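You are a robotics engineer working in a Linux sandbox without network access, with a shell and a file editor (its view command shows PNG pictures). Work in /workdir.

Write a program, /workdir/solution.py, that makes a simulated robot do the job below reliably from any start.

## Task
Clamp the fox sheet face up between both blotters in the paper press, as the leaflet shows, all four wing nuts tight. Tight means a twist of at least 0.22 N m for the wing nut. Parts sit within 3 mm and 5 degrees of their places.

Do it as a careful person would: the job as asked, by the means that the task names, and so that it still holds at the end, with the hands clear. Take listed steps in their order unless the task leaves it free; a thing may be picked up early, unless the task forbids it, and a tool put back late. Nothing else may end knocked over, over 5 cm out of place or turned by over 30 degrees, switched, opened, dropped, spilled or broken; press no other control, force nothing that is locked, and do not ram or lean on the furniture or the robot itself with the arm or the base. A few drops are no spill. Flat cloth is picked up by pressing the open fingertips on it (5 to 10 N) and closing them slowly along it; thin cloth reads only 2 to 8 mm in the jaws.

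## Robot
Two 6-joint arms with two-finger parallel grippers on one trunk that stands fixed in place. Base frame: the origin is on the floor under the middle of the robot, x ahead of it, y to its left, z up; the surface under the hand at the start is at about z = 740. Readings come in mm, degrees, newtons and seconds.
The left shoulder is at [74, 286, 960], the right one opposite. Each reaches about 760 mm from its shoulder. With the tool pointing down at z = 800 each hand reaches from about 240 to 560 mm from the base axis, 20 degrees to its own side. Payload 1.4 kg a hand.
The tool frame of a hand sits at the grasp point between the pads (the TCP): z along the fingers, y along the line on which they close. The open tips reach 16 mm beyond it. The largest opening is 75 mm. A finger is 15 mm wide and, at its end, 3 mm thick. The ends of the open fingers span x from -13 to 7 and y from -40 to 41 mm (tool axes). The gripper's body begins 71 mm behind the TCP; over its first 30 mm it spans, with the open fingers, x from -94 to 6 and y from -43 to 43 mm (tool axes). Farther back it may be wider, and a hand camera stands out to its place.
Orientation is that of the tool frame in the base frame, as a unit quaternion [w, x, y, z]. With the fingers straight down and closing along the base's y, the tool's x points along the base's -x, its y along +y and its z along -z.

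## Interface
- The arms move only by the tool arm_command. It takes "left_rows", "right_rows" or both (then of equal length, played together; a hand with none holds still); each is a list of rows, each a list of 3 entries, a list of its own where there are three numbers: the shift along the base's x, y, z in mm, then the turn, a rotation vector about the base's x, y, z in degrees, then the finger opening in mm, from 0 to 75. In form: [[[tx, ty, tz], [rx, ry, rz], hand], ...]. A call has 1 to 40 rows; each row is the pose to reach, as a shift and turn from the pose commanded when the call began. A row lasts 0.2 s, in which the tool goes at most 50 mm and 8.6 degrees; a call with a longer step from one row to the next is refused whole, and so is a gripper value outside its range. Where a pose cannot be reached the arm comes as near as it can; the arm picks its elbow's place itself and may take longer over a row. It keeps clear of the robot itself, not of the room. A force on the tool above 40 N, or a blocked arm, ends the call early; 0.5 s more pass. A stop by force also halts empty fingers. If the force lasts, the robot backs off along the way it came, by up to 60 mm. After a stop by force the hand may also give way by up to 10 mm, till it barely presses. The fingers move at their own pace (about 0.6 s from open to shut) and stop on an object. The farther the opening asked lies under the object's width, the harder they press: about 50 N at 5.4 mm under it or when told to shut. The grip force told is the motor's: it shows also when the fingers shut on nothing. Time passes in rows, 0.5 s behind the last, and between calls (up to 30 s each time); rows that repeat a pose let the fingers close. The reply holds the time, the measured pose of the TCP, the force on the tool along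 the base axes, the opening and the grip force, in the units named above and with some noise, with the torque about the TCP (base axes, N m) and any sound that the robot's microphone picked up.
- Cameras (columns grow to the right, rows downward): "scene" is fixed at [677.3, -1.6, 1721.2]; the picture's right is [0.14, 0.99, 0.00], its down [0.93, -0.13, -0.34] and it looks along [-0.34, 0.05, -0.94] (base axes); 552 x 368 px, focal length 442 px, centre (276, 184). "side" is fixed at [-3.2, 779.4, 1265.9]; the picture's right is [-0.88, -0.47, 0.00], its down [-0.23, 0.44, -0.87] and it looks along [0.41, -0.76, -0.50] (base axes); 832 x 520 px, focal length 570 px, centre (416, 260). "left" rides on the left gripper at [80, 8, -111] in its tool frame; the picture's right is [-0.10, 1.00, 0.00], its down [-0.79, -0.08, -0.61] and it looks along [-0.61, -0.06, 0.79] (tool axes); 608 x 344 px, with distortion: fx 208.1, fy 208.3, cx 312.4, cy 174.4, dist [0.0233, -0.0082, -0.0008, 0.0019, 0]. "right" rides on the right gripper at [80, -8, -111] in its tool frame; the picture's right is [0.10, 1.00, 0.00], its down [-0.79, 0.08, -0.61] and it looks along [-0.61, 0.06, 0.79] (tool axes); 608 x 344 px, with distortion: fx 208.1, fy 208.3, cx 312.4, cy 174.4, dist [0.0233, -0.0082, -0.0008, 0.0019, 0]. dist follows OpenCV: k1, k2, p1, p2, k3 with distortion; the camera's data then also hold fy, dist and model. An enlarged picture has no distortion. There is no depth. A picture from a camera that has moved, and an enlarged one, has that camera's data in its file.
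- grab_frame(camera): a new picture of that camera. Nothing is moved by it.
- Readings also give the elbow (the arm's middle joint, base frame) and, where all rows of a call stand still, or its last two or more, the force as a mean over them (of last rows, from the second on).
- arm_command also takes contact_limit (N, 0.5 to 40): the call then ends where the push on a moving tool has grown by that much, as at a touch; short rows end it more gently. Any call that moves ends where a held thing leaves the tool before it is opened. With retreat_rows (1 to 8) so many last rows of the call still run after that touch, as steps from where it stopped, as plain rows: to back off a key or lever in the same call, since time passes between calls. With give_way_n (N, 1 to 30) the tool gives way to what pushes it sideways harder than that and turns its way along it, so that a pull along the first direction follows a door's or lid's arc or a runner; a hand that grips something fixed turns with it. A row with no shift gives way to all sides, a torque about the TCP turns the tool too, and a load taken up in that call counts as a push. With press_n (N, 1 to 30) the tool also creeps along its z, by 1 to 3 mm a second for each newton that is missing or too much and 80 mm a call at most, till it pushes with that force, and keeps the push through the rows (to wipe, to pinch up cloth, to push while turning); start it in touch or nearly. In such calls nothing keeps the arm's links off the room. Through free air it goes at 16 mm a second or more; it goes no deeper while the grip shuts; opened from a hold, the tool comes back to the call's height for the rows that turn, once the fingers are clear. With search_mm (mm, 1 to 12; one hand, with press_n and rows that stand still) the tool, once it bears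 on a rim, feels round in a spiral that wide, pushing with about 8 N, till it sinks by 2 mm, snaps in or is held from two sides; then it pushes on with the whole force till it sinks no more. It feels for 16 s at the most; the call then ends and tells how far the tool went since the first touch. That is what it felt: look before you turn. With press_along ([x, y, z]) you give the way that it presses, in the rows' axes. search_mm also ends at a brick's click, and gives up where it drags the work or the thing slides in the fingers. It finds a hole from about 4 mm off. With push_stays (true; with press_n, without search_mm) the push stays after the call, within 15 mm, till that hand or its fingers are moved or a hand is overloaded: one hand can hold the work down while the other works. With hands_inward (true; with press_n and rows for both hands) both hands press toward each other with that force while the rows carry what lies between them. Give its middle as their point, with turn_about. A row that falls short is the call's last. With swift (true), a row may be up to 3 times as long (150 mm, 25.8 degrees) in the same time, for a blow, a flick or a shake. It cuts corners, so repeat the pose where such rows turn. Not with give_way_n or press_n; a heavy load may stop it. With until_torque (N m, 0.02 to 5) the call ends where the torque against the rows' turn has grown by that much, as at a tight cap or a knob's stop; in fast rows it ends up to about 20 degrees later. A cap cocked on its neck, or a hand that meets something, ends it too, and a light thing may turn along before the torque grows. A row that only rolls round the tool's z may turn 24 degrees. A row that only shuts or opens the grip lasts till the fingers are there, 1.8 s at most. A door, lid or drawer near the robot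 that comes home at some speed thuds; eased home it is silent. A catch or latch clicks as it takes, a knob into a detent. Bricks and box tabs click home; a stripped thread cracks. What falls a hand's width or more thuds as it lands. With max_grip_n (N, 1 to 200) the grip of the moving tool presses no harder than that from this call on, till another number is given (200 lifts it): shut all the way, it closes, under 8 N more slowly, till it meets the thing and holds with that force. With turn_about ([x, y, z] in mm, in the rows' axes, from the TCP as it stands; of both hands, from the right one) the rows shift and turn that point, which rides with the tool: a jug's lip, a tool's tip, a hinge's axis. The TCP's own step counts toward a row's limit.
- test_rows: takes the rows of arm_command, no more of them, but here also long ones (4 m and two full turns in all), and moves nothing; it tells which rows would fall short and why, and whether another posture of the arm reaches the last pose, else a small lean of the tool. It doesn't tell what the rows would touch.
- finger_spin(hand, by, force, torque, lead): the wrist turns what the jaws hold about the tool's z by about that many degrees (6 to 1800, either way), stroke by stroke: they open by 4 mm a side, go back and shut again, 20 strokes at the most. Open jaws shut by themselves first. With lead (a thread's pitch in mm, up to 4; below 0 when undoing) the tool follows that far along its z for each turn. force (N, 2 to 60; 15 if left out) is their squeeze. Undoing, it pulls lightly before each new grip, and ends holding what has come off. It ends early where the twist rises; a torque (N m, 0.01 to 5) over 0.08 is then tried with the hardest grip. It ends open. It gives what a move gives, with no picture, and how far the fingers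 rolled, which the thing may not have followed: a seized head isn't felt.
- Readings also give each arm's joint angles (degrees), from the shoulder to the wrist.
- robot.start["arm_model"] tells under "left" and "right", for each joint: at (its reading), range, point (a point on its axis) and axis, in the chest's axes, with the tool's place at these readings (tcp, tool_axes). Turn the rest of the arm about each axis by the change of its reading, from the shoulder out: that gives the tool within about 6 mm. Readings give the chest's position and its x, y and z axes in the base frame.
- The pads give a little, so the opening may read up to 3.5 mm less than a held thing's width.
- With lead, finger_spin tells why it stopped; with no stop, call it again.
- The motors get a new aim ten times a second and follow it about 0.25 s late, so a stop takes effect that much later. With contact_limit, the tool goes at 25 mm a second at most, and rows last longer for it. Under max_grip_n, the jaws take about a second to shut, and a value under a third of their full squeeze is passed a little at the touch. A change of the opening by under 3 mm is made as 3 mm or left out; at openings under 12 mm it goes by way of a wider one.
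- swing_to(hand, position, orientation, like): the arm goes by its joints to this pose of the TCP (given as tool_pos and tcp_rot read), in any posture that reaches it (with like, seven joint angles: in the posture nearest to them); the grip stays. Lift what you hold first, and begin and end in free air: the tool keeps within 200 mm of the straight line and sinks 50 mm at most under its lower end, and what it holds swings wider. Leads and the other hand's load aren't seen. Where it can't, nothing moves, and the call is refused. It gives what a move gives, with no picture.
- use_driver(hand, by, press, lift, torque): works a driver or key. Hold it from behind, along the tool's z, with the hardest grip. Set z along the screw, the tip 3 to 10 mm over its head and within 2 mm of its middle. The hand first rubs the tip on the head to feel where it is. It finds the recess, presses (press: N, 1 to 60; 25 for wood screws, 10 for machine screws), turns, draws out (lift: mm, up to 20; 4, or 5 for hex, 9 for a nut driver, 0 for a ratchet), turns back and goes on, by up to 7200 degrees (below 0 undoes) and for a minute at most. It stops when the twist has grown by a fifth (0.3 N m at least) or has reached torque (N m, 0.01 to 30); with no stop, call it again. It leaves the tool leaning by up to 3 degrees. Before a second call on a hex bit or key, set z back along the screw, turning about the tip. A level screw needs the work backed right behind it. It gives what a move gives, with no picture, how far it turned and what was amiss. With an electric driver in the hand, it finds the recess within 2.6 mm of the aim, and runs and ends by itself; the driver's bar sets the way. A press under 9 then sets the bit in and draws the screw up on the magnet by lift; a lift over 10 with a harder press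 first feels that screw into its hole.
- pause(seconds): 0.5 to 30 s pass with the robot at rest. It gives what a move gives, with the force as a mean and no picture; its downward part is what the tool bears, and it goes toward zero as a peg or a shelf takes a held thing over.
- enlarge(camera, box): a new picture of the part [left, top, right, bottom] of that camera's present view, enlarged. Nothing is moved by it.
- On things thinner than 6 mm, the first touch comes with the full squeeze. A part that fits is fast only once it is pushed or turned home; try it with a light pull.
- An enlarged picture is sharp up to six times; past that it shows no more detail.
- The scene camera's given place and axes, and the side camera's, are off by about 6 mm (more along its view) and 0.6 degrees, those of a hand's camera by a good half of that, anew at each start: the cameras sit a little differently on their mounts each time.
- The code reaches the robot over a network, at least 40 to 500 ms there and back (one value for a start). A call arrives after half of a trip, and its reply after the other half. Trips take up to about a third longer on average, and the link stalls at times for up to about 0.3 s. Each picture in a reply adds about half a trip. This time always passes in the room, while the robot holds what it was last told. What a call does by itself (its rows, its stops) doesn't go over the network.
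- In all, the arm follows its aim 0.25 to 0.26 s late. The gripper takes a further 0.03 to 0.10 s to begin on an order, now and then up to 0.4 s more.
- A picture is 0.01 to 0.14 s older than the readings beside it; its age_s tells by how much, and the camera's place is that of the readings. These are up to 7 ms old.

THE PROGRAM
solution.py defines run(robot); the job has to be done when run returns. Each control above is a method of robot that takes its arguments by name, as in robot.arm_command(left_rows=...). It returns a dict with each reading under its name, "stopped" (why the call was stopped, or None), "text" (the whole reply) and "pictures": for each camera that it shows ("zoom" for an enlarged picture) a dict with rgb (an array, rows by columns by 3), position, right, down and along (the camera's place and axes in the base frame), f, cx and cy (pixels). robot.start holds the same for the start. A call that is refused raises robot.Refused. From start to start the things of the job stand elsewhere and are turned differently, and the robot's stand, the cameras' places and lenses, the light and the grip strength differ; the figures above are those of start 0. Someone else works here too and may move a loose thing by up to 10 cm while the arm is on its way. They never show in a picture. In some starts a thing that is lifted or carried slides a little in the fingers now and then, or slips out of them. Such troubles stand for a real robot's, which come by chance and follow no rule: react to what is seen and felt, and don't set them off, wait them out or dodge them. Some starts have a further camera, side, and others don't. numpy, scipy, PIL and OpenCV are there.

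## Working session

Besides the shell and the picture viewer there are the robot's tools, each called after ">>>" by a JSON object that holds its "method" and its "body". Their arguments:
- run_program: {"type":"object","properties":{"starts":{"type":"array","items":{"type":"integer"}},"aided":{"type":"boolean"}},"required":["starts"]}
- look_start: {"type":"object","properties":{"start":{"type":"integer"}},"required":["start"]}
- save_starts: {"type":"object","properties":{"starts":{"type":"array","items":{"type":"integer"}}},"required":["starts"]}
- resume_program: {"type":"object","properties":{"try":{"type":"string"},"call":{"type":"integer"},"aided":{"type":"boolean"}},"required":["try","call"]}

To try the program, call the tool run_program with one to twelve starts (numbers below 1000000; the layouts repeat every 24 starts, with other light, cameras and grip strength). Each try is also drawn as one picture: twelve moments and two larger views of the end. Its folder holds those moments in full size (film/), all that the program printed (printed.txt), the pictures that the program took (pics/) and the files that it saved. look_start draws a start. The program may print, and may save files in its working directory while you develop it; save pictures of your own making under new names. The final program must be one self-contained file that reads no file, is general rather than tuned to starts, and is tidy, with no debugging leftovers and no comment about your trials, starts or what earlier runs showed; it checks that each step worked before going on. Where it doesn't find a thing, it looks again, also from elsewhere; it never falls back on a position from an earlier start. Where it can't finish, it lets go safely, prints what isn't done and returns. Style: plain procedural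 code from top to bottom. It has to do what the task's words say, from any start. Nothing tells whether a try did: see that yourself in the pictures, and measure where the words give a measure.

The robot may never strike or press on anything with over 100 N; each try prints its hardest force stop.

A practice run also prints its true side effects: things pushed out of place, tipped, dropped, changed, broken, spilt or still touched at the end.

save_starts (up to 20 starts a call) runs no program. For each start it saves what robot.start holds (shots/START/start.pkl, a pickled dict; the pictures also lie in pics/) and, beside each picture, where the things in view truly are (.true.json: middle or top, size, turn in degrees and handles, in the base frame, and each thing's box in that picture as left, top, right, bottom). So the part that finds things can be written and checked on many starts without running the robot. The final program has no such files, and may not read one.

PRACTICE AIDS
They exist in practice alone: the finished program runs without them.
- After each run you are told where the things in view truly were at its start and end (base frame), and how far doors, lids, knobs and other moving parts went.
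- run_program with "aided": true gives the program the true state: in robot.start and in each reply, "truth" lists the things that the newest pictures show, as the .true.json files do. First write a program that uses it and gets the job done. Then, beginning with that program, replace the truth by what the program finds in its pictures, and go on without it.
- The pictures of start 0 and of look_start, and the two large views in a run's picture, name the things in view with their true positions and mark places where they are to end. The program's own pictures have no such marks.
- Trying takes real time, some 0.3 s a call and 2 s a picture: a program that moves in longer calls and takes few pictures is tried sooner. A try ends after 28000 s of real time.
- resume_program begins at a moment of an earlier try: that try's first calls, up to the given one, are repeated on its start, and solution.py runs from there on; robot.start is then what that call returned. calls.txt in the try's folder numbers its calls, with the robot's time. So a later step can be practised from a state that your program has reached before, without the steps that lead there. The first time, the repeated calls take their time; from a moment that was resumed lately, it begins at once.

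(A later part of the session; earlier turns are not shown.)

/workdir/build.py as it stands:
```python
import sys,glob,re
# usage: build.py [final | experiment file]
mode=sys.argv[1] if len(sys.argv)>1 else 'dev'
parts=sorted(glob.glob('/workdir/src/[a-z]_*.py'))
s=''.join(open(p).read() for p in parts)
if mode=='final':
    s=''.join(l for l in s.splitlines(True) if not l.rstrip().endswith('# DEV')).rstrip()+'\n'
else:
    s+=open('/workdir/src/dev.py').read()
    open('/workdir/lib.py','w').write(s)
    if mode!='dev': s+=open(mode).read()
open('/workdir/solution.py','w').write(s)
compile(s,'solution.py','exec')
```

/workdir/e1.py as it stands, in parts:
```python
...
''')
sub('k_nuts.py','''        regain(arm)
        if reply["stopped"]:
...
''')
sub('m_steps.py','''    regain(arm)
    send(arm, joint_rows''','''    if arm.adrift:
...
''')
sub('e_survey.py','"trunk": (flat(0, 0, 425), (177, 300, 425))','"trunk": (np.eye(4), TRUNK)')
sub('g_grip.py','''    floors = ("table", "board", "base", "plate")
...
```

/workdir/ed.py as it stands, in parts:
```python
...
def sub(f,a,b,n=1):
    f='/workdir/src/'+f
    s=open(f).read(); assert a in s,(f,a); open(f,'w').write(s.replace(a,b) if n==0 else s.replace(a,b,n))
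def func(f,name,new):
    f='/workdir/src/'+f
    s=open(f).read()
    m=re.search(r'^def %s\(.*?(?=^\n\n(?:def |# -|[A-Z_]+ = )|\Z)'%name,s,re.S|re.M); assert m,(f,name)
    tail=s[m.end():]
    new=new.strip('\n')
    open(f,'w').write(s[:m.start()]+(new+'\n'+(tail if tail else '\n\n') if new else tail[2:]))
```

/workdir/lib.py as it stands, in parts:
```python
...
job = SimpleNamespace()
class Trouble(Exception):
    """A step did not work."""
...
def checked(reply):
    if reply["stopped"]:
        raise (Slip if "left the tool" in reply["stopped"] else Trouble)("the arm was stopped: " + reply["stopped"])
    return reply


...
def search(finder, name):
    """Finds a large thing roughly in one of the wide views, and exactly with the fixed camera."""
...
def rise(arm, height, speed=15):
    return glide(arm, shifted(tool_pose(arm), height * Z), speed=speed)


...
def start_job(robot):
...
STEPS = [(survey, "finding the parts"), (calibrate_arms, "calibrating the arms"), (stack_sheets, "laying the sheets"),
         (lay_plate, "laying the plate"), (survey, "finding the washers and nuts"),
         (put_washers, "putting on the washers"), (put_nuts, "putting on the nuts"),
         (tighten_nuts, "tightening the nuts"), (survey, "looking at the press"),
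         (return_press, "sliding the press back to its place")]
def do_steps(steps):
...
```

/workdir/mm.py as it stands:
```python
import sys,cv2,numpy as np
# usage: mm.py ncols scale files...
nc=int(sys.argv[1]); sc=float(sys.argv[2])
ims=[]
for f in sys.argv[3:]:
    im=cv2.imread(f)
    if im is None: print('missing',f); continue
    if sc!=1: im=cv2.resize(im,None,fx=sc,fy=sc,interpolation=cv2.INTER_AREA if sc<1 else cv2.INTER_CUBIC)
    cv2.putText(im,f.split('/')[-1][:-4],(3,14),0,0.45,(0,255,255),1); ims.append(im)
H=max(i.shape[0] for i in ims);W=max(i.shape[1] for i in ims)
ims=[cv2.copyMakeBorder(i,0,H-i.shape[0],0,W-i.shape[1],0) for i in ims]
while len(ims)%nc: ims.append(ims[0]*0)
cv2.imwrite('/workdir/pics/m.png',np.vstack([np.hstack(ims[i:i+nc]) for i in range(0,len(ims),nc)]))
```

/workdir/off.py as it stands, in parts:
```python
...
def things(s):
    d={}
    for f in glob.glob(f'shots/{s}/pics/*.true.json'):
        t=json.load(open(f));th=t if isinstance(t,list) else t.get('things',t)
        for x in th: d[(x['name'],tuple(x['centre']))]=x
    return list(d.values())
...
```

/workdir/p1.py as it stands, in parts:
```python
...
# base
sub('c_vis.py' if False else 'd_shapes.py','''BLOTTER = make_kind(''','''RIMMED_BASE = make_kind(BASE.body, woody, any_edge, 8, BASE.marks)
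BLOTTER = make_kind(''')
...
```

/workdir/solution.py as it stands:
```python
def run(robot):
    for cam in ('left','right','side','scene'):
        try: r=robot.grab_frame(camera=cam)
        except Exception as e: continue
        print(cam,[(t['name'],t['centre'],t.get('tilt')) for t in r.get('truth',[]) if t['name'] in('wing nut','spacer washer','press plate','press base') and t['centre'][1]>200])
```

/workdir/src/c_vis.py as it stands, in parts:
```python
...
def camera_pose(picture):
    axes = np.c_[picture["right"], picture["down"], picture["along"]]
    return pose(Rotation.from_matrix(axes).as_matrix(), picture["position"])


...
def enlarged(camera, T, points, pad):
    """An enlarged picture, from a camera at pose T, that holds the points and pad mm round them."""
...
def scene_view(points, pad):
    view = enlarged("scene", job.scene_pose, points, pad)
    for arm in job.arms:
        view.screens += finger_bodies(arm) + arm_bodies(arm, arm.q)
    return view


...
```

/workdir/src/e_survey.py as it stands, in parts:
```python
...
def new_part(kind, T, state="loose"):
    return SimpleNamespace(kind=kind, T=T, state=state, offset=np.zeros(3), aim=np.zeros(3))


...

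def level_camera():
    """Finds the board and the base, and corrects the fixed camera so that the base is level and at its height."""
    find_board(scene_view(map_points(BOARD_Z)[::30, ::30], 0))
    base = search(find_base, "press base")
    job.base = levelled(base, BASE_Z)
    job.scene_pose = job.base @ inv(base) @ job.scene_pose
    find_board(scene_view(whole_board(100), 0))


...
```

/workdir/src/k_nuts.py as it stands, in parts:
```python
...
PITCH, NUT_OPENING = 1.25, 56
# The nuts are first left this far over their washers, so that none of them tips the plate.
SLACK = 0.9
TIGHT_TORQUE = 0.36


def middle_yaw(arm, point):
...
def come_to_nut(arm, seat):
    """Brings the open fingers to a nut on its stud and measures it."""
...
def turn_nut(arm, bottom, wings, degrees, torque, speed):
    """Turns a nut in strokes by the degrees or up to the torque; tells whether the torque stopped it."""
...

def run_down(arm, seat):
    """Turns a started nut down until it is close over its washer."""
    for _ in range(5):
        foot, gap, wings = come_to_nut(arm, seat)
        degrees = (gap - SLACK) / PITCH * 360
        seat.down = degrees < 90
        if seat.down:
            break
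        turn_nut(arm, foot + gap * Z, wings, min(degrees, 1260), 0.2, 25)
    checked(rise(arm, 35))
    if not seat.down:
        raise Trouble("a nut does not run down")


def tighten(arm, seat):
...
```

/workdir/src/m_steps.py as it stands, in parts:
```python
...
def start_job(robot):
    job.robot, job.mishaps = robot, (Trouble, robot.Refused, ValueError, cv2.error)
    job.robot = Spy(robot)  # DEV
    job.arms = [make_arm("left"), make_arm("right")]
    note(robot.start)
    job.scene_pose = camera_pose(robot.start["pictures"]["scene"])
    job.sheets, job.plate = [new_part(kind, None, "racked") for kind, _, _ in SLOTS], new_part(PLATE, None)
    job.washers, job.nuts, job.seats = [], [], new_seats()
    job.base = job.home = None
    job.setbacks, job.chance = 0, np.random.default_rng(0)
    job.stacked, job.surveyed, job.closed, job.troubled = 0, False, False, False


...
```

>>> {"method": "resume_program", "body": {"try": "092_start178", "call": 640, "aided": true}}

```text
start 178: the program ran to its end; ended at 1205 s after 4 calls; force stops 0; side effects: none; picture: runs/093_start178/film.png
truly, at the start (base frame, mm): press base middle [558.0, 200.0, 776.0], turned -90.0 degrees; blotter middle [583.0, -58.0, 815.0], turned 90.0 degrees; fox sheet middle [583.0, -11.0, 805.0], turned -90.0 degrees; blotter middle [583.0, -108.0, 815.0], turned 90.0 degrees; press plate middle [507.0, 597.0, 767.0], turned -2.0 degrees; spacer washer middle [435.0, 426.0, 752.0], turned 26.0 degrees; spacer washer middle [407.0, 242.0, 752.0], turned 39.0 degrees; spacer washer middle [372.0, 381.0, 749.0], turned -172.0 degrees; spacer washer middle [372.0, 491.0, 749.0], turned 144.0 degrees; wing nut middle [425.0, 49.0, 756.0], turned -112.0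 degrees; wing nut middle [426.0, -22.0, 758.0], turned 175.0 degrees; wing nut middle [426.0, -84.0, 758.0], turned -170.0 degrees; wing nut middle [426.0, -146.0, 758.0], turned -155.0 degrees; folded shirt middle [503.0, -544.0, 771.0], turned -89.0 degrees; folded shirt middle [513.0, -540.0, 750.0], turned -91.0 degrees; press drawing board middle [538.0, 200.0, 744.0], turned -90.0 degrees
truly, at the end (base frame, mm): press base middle [428.0, 295.0, 775.0], turned -88.0 degrees; press plate middle [428.0, 294.0, 797.0], turned -88.0 degrees; spacer washer middle [327.0, 367.0, 793.0], turned -32.0 degrees; spacer washer middle [332.0, 217.0, 786.0], turned 3.0 degrees; spacer washer middle [523.0, 373.0, 801.0], turned -73.0 degrees; spacer washer middle [527.0, 223.0, 795.0], turned -159.0 degrees; wing nut middle [426.0, 102.0, 758.0], turned 169.0 degrees; wing nut middle [332.0, 217.0, 801.0], turned 117.0 degrees; wing nut middle [426.0, -84.0, 758.0], turned -170.0 degrees; wing nut middle [426.0, -146.0, 758.0], turned -155.0 degrees; press drawing board middle [538.0, 200.0, 744.0], turned -90.0 degrees; sheet holder middle [583.0, -63.0, 762.0], turned -90.0 degrees
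left [('press base', [428.0, 295.0, 775.0], 1), ('press plate', [428.0, 294.0, 797.0], 3), ('spacer washer', [327.0, 367.0, 793.0], 3), ('spacer washer', [332.0, 217.0, 786.0], 3), ('spacer washer', [523.0, 373.0, 801.0], 3), ('spacer washer', [527.0, 223.0, 795.0], 3), ('wing nut', [332.0, 217.0, 801.0], 1)]
right [('press base', [428.0, 295.0, 775.0], 1), ('press plate', [428.0, 294.0, 797.0], 3), ('spacer washer', [327.0, 367.0, 793.0], 3), ('spacer washer', [332.0, 217.0, 786.0], 3), ('spacer washer', [523.0, 373.0, 801.0], 3), ('spacer washer', [527.0, 223.0, 795.0], 3), ('wing nut', [332.0, 217.0, 801.0], 1)]
side [('press base', [428.0, 295.0, 775.0], 1), ('press plate', [428.0, 294.0, 797.0], 3), ('spacer washer', [327.0, 367.0, 793.0], 3), ('spacer washer', [332.0, 217.0, 786.0], 3), ('spacer washer', [523.0, 373.0, 801.0], 3), ('spacer washer', [527.0, 223.0, 795.0], 3), ('wing nut', [332.0, 217.0, 801.0], 1)]
scene [('press base', [428.0, 295.0, 775.0], 1), ('press plate', [428.0, 294.0, 797.0], 3), ('spacer washer', [327.0, 367.0, 793.0], 3), ('spacer washer', [332.0, 217.0, 786.0], 3), ('spacer washer', [523.0, 373.0, 801.0], 3), ('spacer washer', [527.0, 223.0, 795.0], 3), ('wing nut', [332.0, 217.0, 801.0], 1)]
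```

```bash
cd /workdir; sed -n 600,642p runs/092_start178/calls.txt | awk '{printf "%s:%s:%s ",$1,$2,$4}'; python3 - <<'E'
import json,glob,re
print()
print(sorted(int(re.search(r'(\d+)_',f.split('/')[-1]).group(1)) for f in glob.glob('/workdir/runs/092_start178/pics/6[0-8]?_*.json')))
E
```

```text
600:1095.6:arm_command 601:1101.3:arm_command 602:1102.6:arm_command 603:1104.2:arm_command 604:1112.0:arm_command 605:1113.9:arm_command 606:1119.7:arm_command 607:1120.8:arm_command 608:1122.4:arm_command 609:1130.2:arm_command 610:1131.5:arm_command 611:1137.3:arm_command 612:1138.9:arm_command 613:1147.9:arm_command 614:1149.8:arm_command 615:1150.3:enlarge 616:1156.6:arm_command 617:1158.0:arm_command 618:1164.3:arm_command 619:1165.8:arm_command 620:1166.3:enlarge 621:1168.5:arm_command 622:1169.9:swing_to 623:1173.1:arm_command 624:1173.6:enlarge 625:1176.1:arm_command 626:1177.3:arm_command 627:1178.5:arm_command 628:1179.7:arm_command 629:1180.2:enlarge 630:1183.3:arm_command 631:1185.2:arm_command 632:1186.6:arm_command 633:1188.5:arm_command 634:1189.7:swing_to 635:1194.1:arm_command 636:1196.5:arm_command 637:1197.8:arm_command 638:1199.3:arm_command 639:1201.3:arm_command 640:1201.8:enlarge 641:1204.1:swing_to 642:1208.8:arm_command 
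[602, 609, 641, 672, 678, 682, 687]
```

```bash
cd /workdir; cp final_092.py solution.py; python3 - <<'E'
import json,glob,re
calls=[l.split() for l in open('runs/092_start178/calls.txt')]
en=[int(c[0]) for c in calls if c[3]=='enlarge']
ps=sorted(int(re.search(r'(\d+)_',f.split('/')[-1]).group(1)) for f in glob.glob('/workdir/runs/092_start178/pics/*_zoom.json'))
m=dict(zip(ps,en));print(len(en),len(ps),[(p,m[p]) for p in (602,609,641,672,678)])
for a,b in ((602,609),(609,641),(641,672),(672,678)):
    print(a,b,[round(float(calls[i][1])-float(calls[i-1][1]),1) for i in range(m[a],m[b])])
E
```

```text
505 505 [(602, 549), (609, 555), (641, 585), (672, 615), (678, 620)]
602 609 [3.1, 7.4, 2.5, 1.1, 1.9, 0.5]
609 641 [6.0, 1.7, 6.7, 1.9, 5.8, 1.6, 7.0, 1.4, 5.8, 1.3, 7.6, 1.8, 5.8, 1.2, 1.5, 6.6, 1.5, 5.9, 1.7, 6.9, 1.4, 5.8, 1.6, 7.4, 1.9, 5.8, 1.6, 6.9, 1.4, 0.5]
641 672 [6.7, 1.6, 5.8, 2.0, 5.9, 1.6, 6.1, 1.5, 1.6, 2.2, 1.5, 5.8, 1.6, 7.4, 1.5, 5.7, 1.3, 1.6, 7.8, 1.9, 5.8, 1.1, 1.6, 7.8, 1.3, 5.8, 1.6, 9.0, 1.9, 0.5]
672 678 [6.3, 1.4, 6.3, 1.5, 0.5]
```

```bash
cd /workdir; cat exp50.py; cat > e61.py <<'E'
from ed import *
sub('k_nuts.py','''SLACK = 0.9
''','''SLACK = 0.9
# A started nut is close over its washer after about so many degrees; from there on it is seen after each half turn.
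FREE_RUN = 1530
''')
func('k_nuts.py','run_down','''def run_down(arm, seat):
    """Turns a started nut down until it is close over its washer."""
    for _ in range(8):
        foot, gap, wings = come_to_nut(arm, seat)
        degrees = min((gap - SLACK) / PITCH * 360, np.clip(FREE_RUN - seat.nut.turned, 180, 1260))
        seat.down = degrees < 90
        if seat.down:
            break
        seat.nut.turned += degrees
        turn_nut(arm, foot + gap * Z, wings, degrees, 0.2, 25)
    checked(rise(arm, 35))
    if not seat.down:
        raise Trouble("a nut does not run down")
''')
sub('k_nuts.py','FREE_RUN = 1530','FREE_RUN = 1620')
sub('e_survey.py','aim=np.zeros(3))','aim=np.zeros(3), turned=0)')
sub('c_vis.py','enlarged("scene", job.scene_pose','enlarged(job.scene_camera, job.scene_pose')
sub('e_survey.py','''def level_camera():
    """Finds the board and the base, and corrects the fixed camera so that the base is level and at its height."""
''','''def choose_camera():
    """The fixed camera to work with: that over the scene, unless it is dazzled or does not show the things."""
    pictures = job.robot.start["pictures"]
    dazzled = (pictures["scene"]["rgb"].min(2) > 248).mean() > 0.35
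    job.scene_camera = "side" if "side" in pictures and dazzled != (job.setbacks > 5) else "scene"
    job.scene_pose = camera_pose(pictures[job.scene_camera])


def level_camera():
    """Finds the board and the base, and corrects the fixed camera so that the base is level and at its height."""
    choose_camera()
''')
sub('m_steps.py','''    job.scene_pose = camera_pose(robot.start["pictures"]["scene"])
''','')
E
python3 e61.py; cat exp52.py; sed -n 125,300p src/h_sheets.py
```

```text
def run(robot):
    start_job(robot)
    do_steps(STEPS[:6])
    rel()
    if working_place() is not job.base:
        do_steps([(bring_press, 'tow')])
    rel()
    for arm in job.arms: withdraw(arm)
class Enough(Exception): pass
_slide = slide_sheet
def slide_sheet(*a):
    if job.calls > 430: raise Enough()
    _slide(*a)
def run(robot):
    restore(robot, '/workdir/runs/089_start163/state_trouble169.pkl'); job.troubled = True
    try: do_steps(STEPS[2:3])
    except Enough: print('capped')
    for arm in job.arms: withdraw(arm)
    settle(arm, shifted(T @ grip, 38 * Z), 2.5)
    checked(glide(arm, T @ grip, speed=10))
    settle(arm, T @ grip, 1.2)
    take_hold(arm, sheet, 2 * sheet.kind.half[2])
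    checked(rise(arm, 50, 12))


def see_held_sheet(arm):
    """Measures over the base how the sheet lies in the hand, and tells how far it has slid.

    Along its line of sight the camera tells little. A sheet that is missed time and again has fallen.
    """
    sheet, expected, pinch = arm.held, tool_pose(arm) @ arm.hold, apply(tool_pose(arm), 10 * Z)
    near = [(0, y, 0) for y in (0, -8, 8, -16)]
    far = itertools.product(range(-42, 43, 12), (0, -10, 10, -20), range(-20, 21, 10))
    for pad, slips, enough in ((25, near, 0.6), (70, far, 0.45)):
        view = scene_view(apply(expected, sheet.kind.body[0]), pad)
        if sheet is job.sheets[2]:
            mark_decoy(view, apply(job.sheets[0].T, corners(BLOTTER.half)), 3)
        guesses = [turned(expected @ flat(x, y, 0), pinch, expected[:3, 2], turn) for x, y, turn in slips]
        T, found = best_fit(view, sheet.kind, guesses, 6, [5, 5, 0.02, 1, 1, 3])
        show("held", view, between(expected, T), found)  # DEV
        if found > enough:
            sight = unit(T[:3, 3] - view.T[:3, 3])
            off_plane = (T[:3, 3] - expected[:3, 3]) @ expected[:3, 2]
            carry(arm, inv(tool_pose(arm)) @ shifted(T, -0.7 * sight * off_plane / (sight @ expected[:3, 2])))
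            return np.linalg.norm(between(expected, tool_pose(arm) @ arm.hold))
    if job.setbacks > 1 and progress() <= job.reached:
        let_go(arm, SHEET_OPENING, "laid")
        sheet.T = job.base @ flat(0, 0, stack_height(job.stacked + 1))
    raise Trouble("the sheet is not in the hand as it was")


def check_base():
    """Makes sure with the fixed camera that the base, as far as it shows, still stands where it did."""
    view = scene_view(apply(job.base, corners(PRESS)), 15)
    view.screens += [apply(tool_pose(arm) @ arm.hold, arm.held.kind.body[0]) for arm in job.arms if arm.held]
    shown = uncovered(view.T[:3, 3], apply(job.base, along_sides(corners(PRESS), 10)[0]), view.screens, 1).mean()
    T, found = fit(view, job.base, RIMMED_BASE, [3, 3, 0.02, 0.02, 0.02, 1], [8, 5, 3])
    show("base", view, between(job.base, T), found, shown)  # DEV
    if shown > 0.2 and (found < 0.25 or np.linalg.norm(between(job.base, T)) > (3.5 if found < 0.6 else 1.5)):
        raise Trouble("the base is not where it was")


def height_error(arm):
    """How much higher the fingertips are than the arm's model says, going by the base in the hand's camera."""
    view, tip = hand_view(arm, apply(job.base, corners(PRESS)), 10), apply(tool_pose(arm), 16 * Z)
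    view.screens.append(apply(tool_pose(arm) @ arm.hold, arm.held.kind.body[0]))
    guesses = [shifted(job.base, 6 * way) for way in (0 * Z, Z, -Z, X, -X, Y, -Y)]
    seen, found = best_fit(view, RIMMED_BASE, guesses, 6, [6, 6, 6, 1.5, 1.5, 1.5], 0.75)
    show("drift", view, apply(job.base @ inv(seen), tip) - tip, between(seen, job.base)[3:], found, hold=arm.hold)  # DEV
    return np.clip((apply(job.base @ inv(seen), tip) - tip)[2], -8, 5) if found > 0.4 else -3


def ease_down(arm, place, tilt, error):
    """Lets the held edge sink on the lower finger, at last by the opening alone: a falling sheet shifts the others."""
    sheet, low = arm.held, easing_down(place, arm.held.kind, arm.hold, tilt)
    let_go(arm, EASING_OPENINGS[0], "laid")
    sheet.T = place
    checked(glide(arm, low, speed=10))
    above = between(low, tool_pose(arm))[2] + error
    if above > 4.5:
        dip(arm, above - 2)
        above = between(low, tool_pose(arm))[2] + error
    log("ease", between(low, tool_pose(arm)), above)  # DEV
    fingers(arm, EASING_OPENINGS[1] + 2 * above / abs(low[2, 1]))
    checked(glide(arm, *way_out(tool_pose(arm), place), speed=6))


def lay_sheet(arm, index):
    """Holds the sheet's far edge just over its line, lets the near edge down and draws the finger out."""
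    sheet = arm.held
    for _ in range(3):
        options = plan_laying(arm, index, inv(arm.hold))
        if not options:
            raise Trouble("the hand cannot lay the sheet as it holds it")
        _, place, tilt = max(options, key=lambda o: o[0])
        log("PLAN", arm.name, tilt, inv(arm.hold)[:3, 2])  # DEV
        high, low = on_show(index, place, tilt)
        travel(arm, high @ inv(arm.hold))
        if see_held_sheet(arm) < 15:
            break
    check_base()
    checked(glide(arm, low @ inv(arm.hold), speed=10))
    settle(arm, low @ inv(arm.hold), 1.2, 3)
    error, wanted = height_error(arm), propped(place, sheet.kind, tilt)
    see_held_sheet(arm)
    checked(glide(arm, shifted(wanted, (2.5 - max(0, error)) * Z) @ inv(arm.hold), speed=4))
    log("touch", between(wanted, tool_pose(arm) @ arm.hold), arm.force)  # DEV
    ease_down(arm, place, tilt, error)
    park(arm)


def rough_offset(view, index, turn):
    """About where a laid sheet is, by the blue or white that it shows; blue over the lower blotter tells nothing."""
    kind, distance = job.sheets[index].kind, np.linalg.norm(MAP - job.base[:2, 3], axis=2)
    image, shown = top_down(view, BASE_Z)
    likeness = bluish(image)
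    if kind is FOX:
        shown &= over_board(map_points(BASE_Z), -5) & (distance < 200)
        likeness = ramp(image.min(2) / (np.percentile(image.min(2)[shown], 97) + 1), 0.72, 0.85)
    elif index:
        lower, fox = (box_distance(sheet.T, (*sheet.kind.half[:2], 99), map_points(BASE_Z)) for sheet in job.sheets[:2])
        shown &= (lower > 1) | (fox < -1)
    yaws = heading(job.base[:3, 0]) + np.arange(-turn, turn + 1, 2)
    for T in rectangles((2 * likeness - 1) * shown, kind.half[:2], BASE_Z, yaws, distance < 120, 1):
        T = inv(job.base) @ T
        return np.r_[T[:2, 3], heading(T[:3, 0])]
    raise Trouble("a sheet is not on the base")


def without_wood(view):
    """The view with the base's wood, its shades and its outline evenly light, and with what is blue dark."""
    wood = sample(view.image, project(view, apply(job.base, along_sides(corners(np.subtract(PRESS, 6)), 20)[0])))
    blue = view.image[..., 2:] - view.image[..., :1] * np.percentile(wood[:, 2] / (wood[:, 0] + 1), 35)
    return altered(view, image=np.clip(120 - blue, 0, 120).repeat(3, 2).astype("f4"))


def far_off(sheet):
    return np.hypot(*sheet.offset[:2]) > 22


def see_laid(index, afresh):
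    """Measures a laid sheet's offset from its place (shift and turn in the base's axes); tells whether it was seen.

    The upper blotter shows a clear edge only where it juts over the lower one, elsewhere a faint shade.
    """
    sheet = job.sheets[index]
    level = job.base @ flat(0, 0, stack_height(index + 1) - sheet.kind.half[2])
    view = scene_view([apply(level, corners(sheet.kind.half) + share * sheet.offset) for share in (0, X + Y)], 35)
    reach = 24 if afresh else 7
    if afresh and (sheet.kind is BLOTTER or far_off(sheet)):
        sheet.offset, reach = rough_offset(view, index, 24 + 36 * (abs(sheet.offset[2]) > 15)), 7
        log("rough", sheet.offset)  # DEV
    P, D = along_sides(corners(sheet.kind.half), 30)
    normals = np.cross(D, Z)
    effects = np.c_[normals[:, :2], np.radians(np.cross(P, normals)[:, 2])]
    shown = in_sight(view, apply(level, P)) & uncovered(view.T[:3, 3], apply(level, P), view.screens, 4)

    def seen(view, rule):
        expected, span = level @ flat(*sheet.offset[:2], 0, sheet.offset[2]), reach * pixels_per_mm(view, level)
        spots, _, strength = find_edges(view, expected, P, D, rule, span)
        job.last_fit = view, spots, strength * shown, strength * shown  # DEV
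        beyond = ((apply(inv(expected), back_project(view, spots, level[2, 3])) - P) * normals).sum(1)
        return effects @ sheet.offset + beyond, strength * shown / max(shown.sum(), 40)

    fox_rule = white_inside if far_off(sheet) else blue_outside
    clear_jut, clear = seen(view, fox_rule) if sheet.kind is FOX else seen(without_wood(view), dark_inside)
    faint_jut, faint = seen(view, shaded_outside) if index == 2 else (0, 0 * clear)
    beneath = effects @ job.sheets[0].offset if index == 2 else -99
    best = sheet.offset
    for step, count in ((1, reach), (0.15, 8)):
        shifts = np.arange(-count, count + 1) * step
        offsets = best + np.array(list(itertools.product(shifts, shifts, np.arange(-8, 9) * step * 0.6)))
        juts = offsets @ effects.T
        score = (np.exp(-((np.maximum(juts, beneath) - clear_jut) / (0.6 + step)) ** 2 / 2) @ clear
                 + (np.exp(-((juts - faint_jut) / (0.6 + step)) ** 2 / 2) * (juts < beneath - 1)) @ faint / 2)
        best = offsets[np.argmax(score - 0.002 * np.linalg.norm(offsets - sheet.offset, axis=1))]
    show("laid", view, index, best, score.max(), shown.sum())  # DEV
    if score.max() > 0.3:
        sheet.offset, sheet.T = best, level @ flat(*best[:2], 0, best[2])
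    return score.max() > 0.3


def see_fallen(index):
    """Looks all over the base for a sheet that is not near its place; tells whether it was seen."""
    job.sheets[index].offset = rough_offset(scene_view(apply(job.base, corners(PRESS)), 90), index, 60)
    log("fallen", job.sheets[index].offset)  # DEV
    return see_laid(index, False)


def amiss(sheet):
    """The shift of a laid sheet from its aim, and as much of its turn, in radians, as is worth correcting."""
    turn = sheet.offset[2]
    return (sheet.offset - sheet.aim) * [1, 1, 0], np.radians(turn - np.clip(turn, -1.5, 1.5))
```

```bash
cd /workdir; cat > exp53.py <<'E'
class Enough(Exception): pass
_scene_view = scene_view
def scene_view(*a):
    if job.calls > 230: raise Enough()
    return _scene_view(*a)
def run(robot):
    start_job(robot)
    try: do_steps(STEPS[:4])
    except Enough: print('capped')
E
python3 build.py exp53.py
```

```text
(no output)
```

>>> {"method": "run_program", "body": {"starts": [177]}}

```text
start 177: the program ran to its end; ended at 262 s after 231 calls; force stops 0; side effects: none; picture: runs/094_start177/film.png
truly, at the start (base frame, mm): press base middle [508.0, 100.0, 776.0], turned -90.0 degrees; blotter middle [533.0, -158.0, 815.0], turned 90.0 degrees; fox sheet middle [533.0, -111.0, 805.0], turned -90.0 degrees; blotter middle [533.0, -208.0, 815.0], turned 90.0 degrees; press plate middle [523.0, 355.0, 767.0], turned -90.0 degrees; spacer washer middle [341.0, 387.0, 752.0], turned 169.0 degrees; spacer washer middle [358.0, 223.0, 752.0], turned 139.0 degrees; spacer washer middle [415.0, 476.0, 752.0], turned 172.0 degrees; spacer washer middle [322.0, 489.0, 749.0], turned 23.0 degrees; wing nut middle [376.0, -60.0, 758.0],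 turned 160.0 degrees; wing nut middle [376.0, -122.0, 758.0], turned 175.0 degrees; wing nut middle [376.0, -184.0, 758.0], turned -170.0 degrees; wing nut middle [376.0, -246.0, 758.0], turned -155.0 degrees; press drawing board middle [488.0, 100.0, 744.0], turned -90.0 degrees; sheet holder middle [533.0, -160.0, 762.0], turned -90.0 degrees
truly, at the end (base frame, mm): press base middle [508.0, 100.0, 776.0], turned -90.0 degrees; blotter middle [533.0, -158.0, 815.0], turned 90.0 degrees; fox sheet middle [533.0, -111.0, 805.0], turned -90.0 degrees; blotter middle [533.0, -208.0, 815.0], turned 90.0 degrees; press plate middle [523.0, 355.0, 767.0], turned -90.0 degrees; spacer washer middle [341.0, 387.0, 752.0], turned 169.0 degrees; spacer washer middle [358.0, 223.0, 752.0], turned 139.0 degrees; spacer washer middle [415.0, 476.0, 752.0], turned 172.0 degrees; spacer washer middle [322.0, 489.0, 749.0], turned 23.0 degrees; wing nut middle [376.0, -60.0, 758.0], turned 160.0 degrees; wing nut middle [376.0, -122.0, 758.0], turned 175.0 degrees; wing nut middle [376.0, -184.0, 758.0], turned -170.0 degrees; wing nut middle [376.0, -246.0, 758.0], turned -155.0 degrees
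capped
```

```bash
cd /workdir; cp final_092.py solution.py; grep -v "regain\|settle gave" runs/094_start177/log.txt | cut -c1-130 | head -120
```

```text
[9 #7] 001_base [522.  370.  770.5] 0.06
[9 #8] 002_base [544.  106.  770.5] 0.62
[9 #11] 003_plate [530. 366. 762.] 1.00
[9 #13] 004_rack [370.64 -58.27 748.37] 8.69 0.29
[9 #14] 005_rack [ 496.28 -143.81  748.3 ] -20.82 0.10
[9 #16] 006_rack [370.63 -58.29 748.36] 8.80 0.29
[9 #17] 007_rack [ 528.26 -153.69  747.26] -21.97 0.11
[22 #23] 008_rack [330.01 141.69 749.  ] -14.83 0.19
[22 #24] 009_rack [398.   495.23 747.83] -7.20 0.08
[32 #30] 010_rack [ 540.81 -154.63  741.55] 0.20 0.54
[32 #32] 011_small [360. 242.] 1.65 [363.45 226.85 751.45] 1.33 1.00
[32 #33] 012_small [344. 398.] 1.31 [345.4  391.54 755.14] 1.33 1.00
[32 #34] 013_small [422. 478.] 1.17 [419.01 481.15 757.97] 1.19 1.00
[32 #35] 014_small [328. 488.] 1.15 [325.73 495.11 755.15] 33.90 0.83
[32 #37] 015_small [378. -34.] 0.71 [381.79 -47.   744.33] 3.07 0.96
[32 #38] 016_small [ 378. -152.] 0.64 [ 381.29 -163.15  743.62] 3.48 0.86
[32 #39] 017_small [378. -94.] 0.64 [ 381.36 -104.65  744.13] 3.06 0.88
[32 #40] 018_small [ 378. -204.] 0.62 [ 380.89 -219.74  743.6 ] 3.05 0.83
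[45 #44] 019_cal 0.45
[45 #44] tips [ 0.18  0.87  1.3  -0.04 -0.27  0.02] 0.97
[50 #48] 020_cal 0.60
[50 #48] tips [ 0.19  0.88  1.42 -0.1  -0.36 -0.01] 1.00
[50 #48] cal left 1 2 [ -0.82  -0.14  -0.28   1.35   1.27  -1.01  -0.    -0.    -0.01   0.03  -0.     0.   -10.19 -22.14  12.23  -
[55 #52] 021_cal 0.58
[55 #52] tips [ 0.05  0.94  1.73 -0.15 -0.46  0.  ] 1.00
[59 #56] 022_cal 0.44
[59 #56] tips [ 0.14  0.85  1.37 -0.14 -0.51 -0.04] 0.97
[64 #60] 023_cal 0.76
[64 #60] tips [ 0.14  0.86  1.38 -0.15 -0.54 -0.09] 1.00
[64 #60] cal left 3 5 [ -2.07  -2.14  -2.5    3.28   1.75   0.75  -0.     0.17   0.41   2.11   0.12   0.     2.54 -16.3   -4.56  -
[78 #66] 024_cal 0.47
[78 #66] tips [ 0.22  2.3  -1.92 -0.1  -0.13  0.14] 0.93
[82 #70] 025_cal 0.50
[82 #70] tips [ 0.22  2.33 -1.99 -0.11 -0.27  0.18] 1.00
[86 #74] 026_cal 0.71
[86 #74] tips [ 0.18  2.31 -1.77 -0.07 -0.24  0.16] 0.94
[86 #74] cal right 1 3 [  0.1   -0.3   -0.73  -2.52  -2.64  -0.88  -0.    -0.01  -0.03  -0.04   0.01  -0.   -17.37   8.98  -3.4   
[92 #78] 027_cal 0.25
[92 #78] tips [ 0.12  2.34 -1.83 -0.08 -0.29  0.12] 0.97
[92 #78] cal right 1 4 [  0.1   -0.29  -0.73  -2.52  -2.64  -0.88   0.    -0.01  -0.03  -0.04   0.01  -0.   -17.32   9.03  -3.4   
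[96 #82] 028_cal 0.69
[96 #82] tips [ 0.15  2.35 -1.84 -0.04 -0.32  0.12] 0.92
[96 #82] TROUBLE calibrate_arms Trouble("the right hand's camera could not be calibrated") 
[96 #82] snapshot trouble82
[111 #92] 029_base [530.  366.  770.5] 0.24
[111 #93] 030_base [546.  110.  770.5] 0.57
[111 #94] 031_base [458.  232.  770.5] 0.09
[111 #96] 032_base [530.  366.  770.5] 0.24
[111 #97] 033_base [546.  110.  770.5] 0.57
[111 #98] 034_base [458.  232.  770.5] 0.08
[122 #104] 035_base [488.   66.  770.5] 0.43
[122 #105] 036_base [530.  334.  770.5] 0.24
[122 #106] 037_base [624.    2.  770.5] 0.11
[132 #112] 038_base [510.   76.  770.5] 0.52
[132 #113] 039_base [506.  320.  770.5] 0.22
[132 #114] 040_base [660.   76.  770.5] 0.17
[143 #120] 041_base [520.  330.  770.5] 0.22
[143 #121] 042_base [478.   86.  770.5] 0.44
[143 #122] 043_base [670.  328.  770.5] 0.12
[153 #128] 044_base [504.   84.  770.5] 0.49
[153 #129] 045_base [530.  232.  770.5] 0.20
[153 #130] 046_base [388.  180.  770.5] 0.07
[153 #130] TROUBLE calibrate_arms Trouble('the press base was not found') 
[153 #130] snapshot trouble130
[161 #138] 047_base [530.  366.  770.5] 0.24
[161 #139] 048_base [546.  110.  770.5] 0.58
[161 #140] 049_base [458.  232.  770.5] 0.08
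[161 #142] 050_base [530.  366.  770.5] 0.24
[161 #143] 051_base [546.  110.  770.5] 0.57
[161 #144] 052_base [458.  232.  770.5] 0.08
[172 #150] 053_base [488.   64.  770.5] 0.18
[172 #151] 054_base [530.  334.  770.5] 0.24
[172 #152] 055_base [622.   -4.  770.5] 0.09
[182 #158] 056_base [508.   76.  770.5] 0.52
[182 #159] 057_base [506.  318.  770.5] 0.13
[182 #160] 058_base [658.   76.  770.5] 0.18
[193 #166] 059_base [522.  330.  770.5] 0.24
[193 #167] 060_base [474.   92.  770.5] 0.43
[193 #168] 061_base [672.  330.  770.5] 0.13
[203 #174] 062_base [506.   84.  770.5] 0.52
[203 #175] 063_base [534.  232.  770.5] 0.39
[203 #176] 064_base [392.  182.  770.5] 0.08
[203 #176] TROUBLE calibrate_arms Trouble('the press base was not found') 
[203 #176] snapshot trouble176
[211 #184] 065_base [530.  366.  770.5] 0.24
[211 #185] 066_base [546.  110.  770.5] 0.58
[211 #186] 067_base [458.  232.  770.5] 0.09
[211 #188] 068_base [530.  366.  770.5] 0.24
[211 #189] 069_base [546.  110.  770.5] 0.57
[211 #190] 070_base [458.  232.  770.5] 0.09
[222 #196] 071_base [488.   64.  770.5] 0.18
[222 #197] 072_base [532.  334.  770.5] 0.24
[222 #198] 073_base [624.    0.  770.5] 0.08
[232 #204] 074_base [510.   76.  770.5] 0.53
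[232 #205] 075_base [506.  318.  770.5] 0.12
[232 #206] 076_base [660.   76.  770.5] 0.18
[243 #212] 077_base [522.  332.  770.5] 0.22
[243 #213] 078_base [474.   94.  770.5] 0.42
[243 #214] 079_base [672.  330.  770.5] 0.13
[253 #220] 080_base [504.   86.  770.5] 0.49
[253 #221] 081_base [532.  234.  770.5] 0.26
[253 #222] 082_base [390.  184.  770.5] 0.08
[253 #222] TROUBLE calibrate_arms Trouble('the press base was not found') 
[253 #222] snapshot trouble222
[260 #230] 083_base [530.  366.  770.5] 0.24
[260 #231] 084_base [546.  110.  770.5] 0.57
```

```bash
cd /workdir; ls runs/094_start177/dbg | head -8; D=runs/094_start177/dbg; python3 mm.py 2 0.9 $D/002_base*.png $D/003_plate*.png $D/004_rack*.png $D/010_rack*.png 2>&1 | tail -1 || true; cat src/d_shapes.py | sed -n 1,200p
```

```text
001_base.jpg
001_base.pkl
002_base.jpg
002_base.pkl
003_plate.jpg
003_plate.pkl
004_rack.jpg
004_rack.pkl
ValueError: max() iterable argument is empty
# ---------------------------------------------------------------- shapes

def corners(half, z=0.0):
    a, b = half[:2]
    return np.array([[a, b, z], [-a, b, z], [-a, -b, z], [a, -b, z]], float)


def along_sides(points, count, closed=True):
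    """Points on the sides of a polygon and the directions of these sides."""
    starts, ends = (points, np.roll(points, -1, 0)) if closed else (points[:-1], points[1:])
    share = ((np.arange(count) + 0.5) / count)[:, None]
    P = starts[:, None] + (ends - starts)[:, None] * share
    return P.reshape(-1, 3), np.repeat(unit(ends - starts), count, 0)


def circle(centre, radius, count):
    angles = np.arange(count) * 2 * np.pi / count
    outward = np.c_[np.cos(angles), np.sin(angles), 0 * angles]
    return centre + radius * outward, np.cross(Z, outward)


def cylinder(radius, low, high):
    return np.vstack([circle(z * Z, radius, 32)[0] for z in (low, high)])


def block(half, low, high):
    return np.vstack([corners(half, low), corners(half, high)])


def picture_plane(eye, P, middle):
    """P as seen from the eye, in mm across the line of sight to the middle; anticlockwise stays so."""
    back = unit(eye - middle)
    across = unit(np.cross([0.6, 0.8, 0] if abs(back[2]) > 0.7 else Z, back))
    Q = (P - eye) @ np.c_[across, np.cross(back, across), back]
    return Q[:, :2] * np.linalg.norm(eye - middle) / np.maximum(-Q[:, 2:], 1)


def rim_of(points):
    return cv2.convexHull(points.astype("f4"), returnPoints=False)[:, 0]


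def uncovered(eye, P, parts, margin):
    """Which of the points lie outside the outlines of the convex parts."""
    free, spots = np.ones(len(P), bool), picture_plane(eye, P, P.mean(0))
    for part in parts:
        rim = picture_plane(eye, part, P.mean(0))
        rim = rim[rim_of(rim)]
        side = unit(np.roll(rim, -1, 0) - rim)
        free &= ((spots[:, None] - rim) * np.c_[side[:, 1], -side[:, 0]]).sum(2).max(1) > margin
    return free


def silhouette(eye, parts, step):
    """Points and directions on the outline of a body made of convex parts."""
    points, directions = [], []
    for i, part in enumerate(parts):
        rim = part[rim_of(picture_plane(eye, part, part.mean(0)))]
        sides = np.roll(rim, -1, 0) - rim
        ends = np.cumsum(np.linalg.norm(sides, axis=1))
        marks = np.arange(step / 2, ends[-1], step)
        side = np.searchsorted(ends, marks)
        D = unit(sides[side])
        P = rim[side] + sides[side] - D * (ends[side] - marks)[:, None]
        free = uncovered(eye, P, parts[:i] + parts[i + 1:], step / 3)
        points.append(P[free])
        directions.append(D[free])
    return np.vstack(points), np.vstack(directions)


def make_kind(body, likeness, rule, step, marks=()):
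    """A kind of part: convex pieces, the look of its outline, and edges marked on its top."""
    points = np.vstack(body)
    return SimpleNamespace(body=body, likeness=likeness, rule=rule, step=step, marks=marks,
                           middle=(points.max(0) + points.min(0)) / 2, half=np.ptp(points, axis=0) / 2)


WING = np.array([[x, y, z] for y in (-1.8, 1.8) for x, z in
                 ((5.9, 2.3), (13.2, 4.4), (19.8, 12.6), (17.3, 20.2), (11.6, 20.2), (6.1, 10.1))])
NUT = make_kind([cylinder(7.9, 0, 10.3), WING, WING * [-1, 1, 1]], brassy, brass_inside, 1.2,
                [circle(10.3 * Z, 4.35, 20) + (dark_inside,)])
WASHER = make_kind([cylinder(11, -4, 4)], darkness, grey_inside, 1.5, [circle(4 * Z, 4.4, 20) + (any_edge,)])
COVERED_WASHER = make_kind(WASHER.body, darkness, dark_on_wood, 1)
PLATE = make_kind([block(PRESS, 0, PLATE_THICK), block(HANDLE, PLATE_THICK, HANDLE_TOP)], woody, any_edge, 8,
                  [circle(stud + PLATE_THICK * Z, 5, 12) + (dark_inside,) for stud in STUDS])
COVERED_PLATE = make_kind(PLATE.body, woody, any_edge, 8)
BASE = make_kind([block(PRESS, -17, 0)], woody, None, 8, [along_sides(corners(OUTLINE), 30) + (dark_line,)])
RIMMED_BASE = make_kind(BASE.body, woody, any_edge, 8, BASE.marks)
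BLOTTER = make_kind([block((83, 62), -1, 1)], bluish, blue_inside, 5)
FOX = make_kind([block((74, 52.5), -0.3, 0.3)], None, any_edge, 5)


def edges_of(kind, eye):
    """The edges (points, directions, rule) that a part shows to an eye given in its own axes."""
    edges = [silhouette(eye, kind.body, kind.step) + (kind.rule,)] if kind.rule else []
    for P, D, rule in kind.marks:
        if unit(eye - P[0])[2] > 0.3:
            free = uncovered(eye, P, kind.body[1:], kind.step / 3)
            edges.append((P[free], D[free], rule))
    return edges


# ---------------------------------------------------------------- fitting shapes to pictures

def pixels_and_normals(view, T, P, D):
    """The pixels of the points P, which run anticlockwise along D as seen, and their outward normals."""
    pixels = project(view, apply(T, P))
    tangent = unit(project(view, apply(T, P + 0.1 * D)) - pixels)
    return pixels, np.c_[-tangent[:, 1], tangent[:, 0]]


def find_edges(view, T, P, D, rule, span):
    """Seeks edges up to span pixels across the projected points: their places, normals and strengths."""
    pixels, normal = pixels_and_normals(view, T, P, D)
    steps = np.arange(-int(2 * span) - 5, int(2 * span) + 6) / 2
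    spots = (pixels[:, None, None] + steps[:, None, None] * normal[:, None, None]
             + np.array([[-1.5], [0], [1.5]]) * (normal[:, ::-1] * [1, -1])[:, None, None])
    profile = sample(view.image, spots).mean(2)
    score, steps = rule(profile[:, :-8], profile[:, 4:-4], profile[:, 8:]), steps[4:-4]
    crests = score[:, 1:-1] * (score[:, 1:-1] >= np.maximum(score[:, :-2], score[:, 2:]))
    crests *= sample(view.decoys, spots[:, 5:-5, 1]) < 0.5
    best, each = np.argmax(crests * (1 - 0.6 * (steps[1:-1] / span) ** 2), 1), np.arange(len(P))
    a, b, c = (score[each, best + i] for i in range(3))
    offset = steps[best + 1] + 0.25 * np.clip((a - c) / (a - 2 * b + c - 1e-9), -1, 1)
    if rule is not dark_line:
        across = profile[each[:, None], best[:, None] + np.arange(11)]
        change = across[:, -1:] - across[:, :1]
        mix = ((across - across[:, :1]) * change).sum(2) / ((change ** 2).sum(2) + 1)
        offset = steps[best + 1] + (5.5 - np.clip(mix, 0, 1).sum(1)) / 2
    return pixels + offset[:, None] * normal, normal, ramp(crests[each, best], 0.025, 0.1)


def fit(view, T, shape, spread, spans, prior=None):
    """Moves the pose T until the shape's edges lie on those in the view.

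    The shape is a kind of part or a list of edges; spread tells how far the pose may leave
    the prior. Returns the pose and the share of the visible edge points that were found.
    """
    prior, stiffness = T if prior is None else prior, 1 / np.square(spread)
    for span in spans:
        seen, total = [], 0
        for P, D, rule in shape if isinstance(shape, list) else edges_of(shape, apply(inv(T), view.T[:3, 3])):
            total += len(P)
            if len(P):
                shown = in_sight(view, apply(T, P)) & uncovered(view.T[:3, 3], apply(T, P), view.screens, 0.5)
                shown &= sample(view.decoys, project(view, apply(T, P))) < 0.5
                if shown.any():
                    seen.append((P[shown],) + find_edges(view, T, P[shown], D[shown], rule, span))
        if not seen:
            return T, 0.0
        P, spots, normal, strength = (np.concatenate(column) for column in zip(*seen))

        def misses(U):
            return ((project(view, apply(U, P)) - spots) * normal).sum(1)

        for step in range(6):
            miss = misses(T)
            J = np.array([misses(twisted(T, 0.01 * e)) - miss for e in np.eye(6)]).T / 0.01
            scale = max(0.8, 0.7 * span * 0.6 ** step)
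            weight = strength / (1 + (miss / scale) ** 2) ** 2 / max(1, scale) ** 2
            T = twisted(T, -np.linalg.solve(J.T @ (J * weight[:, None]) + np.diag(stiffness),
                                            J.T @ (weight * miss) + between(prior, T) * stiffness))
    slack = max(1.5, 0.25 * pixels_per_mm(view, T))
    job.last_fit = view, spots, strength, strength * (np.abs(misses(T)) < slack)  # DEV
    return T, float(np.sum(strength * (np.abs(misses(T)) < slack)) / max(len(P), 0.4 * total))


def pixels_per_mm(view, T):
    return view.f / max(50, apply(inv(view.T), T[:3, 3])[2])


def best_overlaps(view, kind, guesses, reach):
    """The guesses, each moved level by up to reach mm to where it covers the most likeness; best first."""
    scale = pixels_per_mm(view, guesses[0])
    step = max(1.0, reach * scale / 15)
    shifts = np.stack(np.meshgrid(*[np.arange(-15, 16) * step] * 2), -1).reshape(-1, 1, 2)
    likeness = cv2.GaussianBlur(kind.likeness(view.image).astype("f4"), (0, 0), 0.6 * step)
    depth, rated = max(1.3 * step, kind.step * scale * 0.7), []
    for T in guesses:
        outline = silhouette(apply(inv(T), view.T[:3, 3]), kind.body, 2 * kind.step)
        pixels, normal = pixels_and_normals(view, T, *outline)
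        inner, outer = (sample(likeness, pixels + side * depth * normal + shifts) for side in (-1, 1))
        score = np.clip(inner - outer, -0.4, 0.4).mean(1)
        spot = project(view, T[:3, 3]) + shifts[score.argmax(), 0]
        rated.append((score.max(), pose(T[:3, :3], back_project(view, spot, T[2, 3]))))
    return [T for score, T in sorted(rated, key=lambda r: -r[0])]


def best_fit(view, kind, guesses, reach, spread, enough=0.85):
    """The best of the fits that begin at the guesses and seek edges up to reach mm away."""
    first = max(4, min(22, reach * pixels_per_mm(view, guesses[0])))
    spans = [first, 0.6 * first + 1, 0.3 * first + 1.5, 3, 2]
    best = (guesses[0], -1.0)
    for T in guesses:
        best = max(best, fit(view, T, kind, spread, spans), key=lambda result: result[1])
        if best[1] > enough:
            break
    fit(view, best[0], kind, spread, [2])  # DEV
    return best
```

```bash
cd /workdir; D=runs/094_start177/dbg; python3 mm.py 2 0.9 $D/002_base.jpg $D/003_plate.jpg $D/004_rack.jpg $D/010_rack.jpg; sed -n 200,240p src/d_shapes.py
```

```text
def locate(view, kind, guesses, reach, spread, tries=3):
    """The pose of a part that lies within reach mm of one of the guesses, and how well it fits."""
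    return best_fit(view, kind, best_overlaps(view, kind, guesses, reach)[:tries], 1 + reach / 6, spread)


def nudged(T):
    return [T @ flat(x, y, 0) for x, y in ((0, 0), (4, 0), (-4, 0), (0, 4), (0, -4))]


def swivelled(T, angles):
    return [pose(rot(Z, a) @ T[:3, :3], T[:3, 3]) for a in angles]
```

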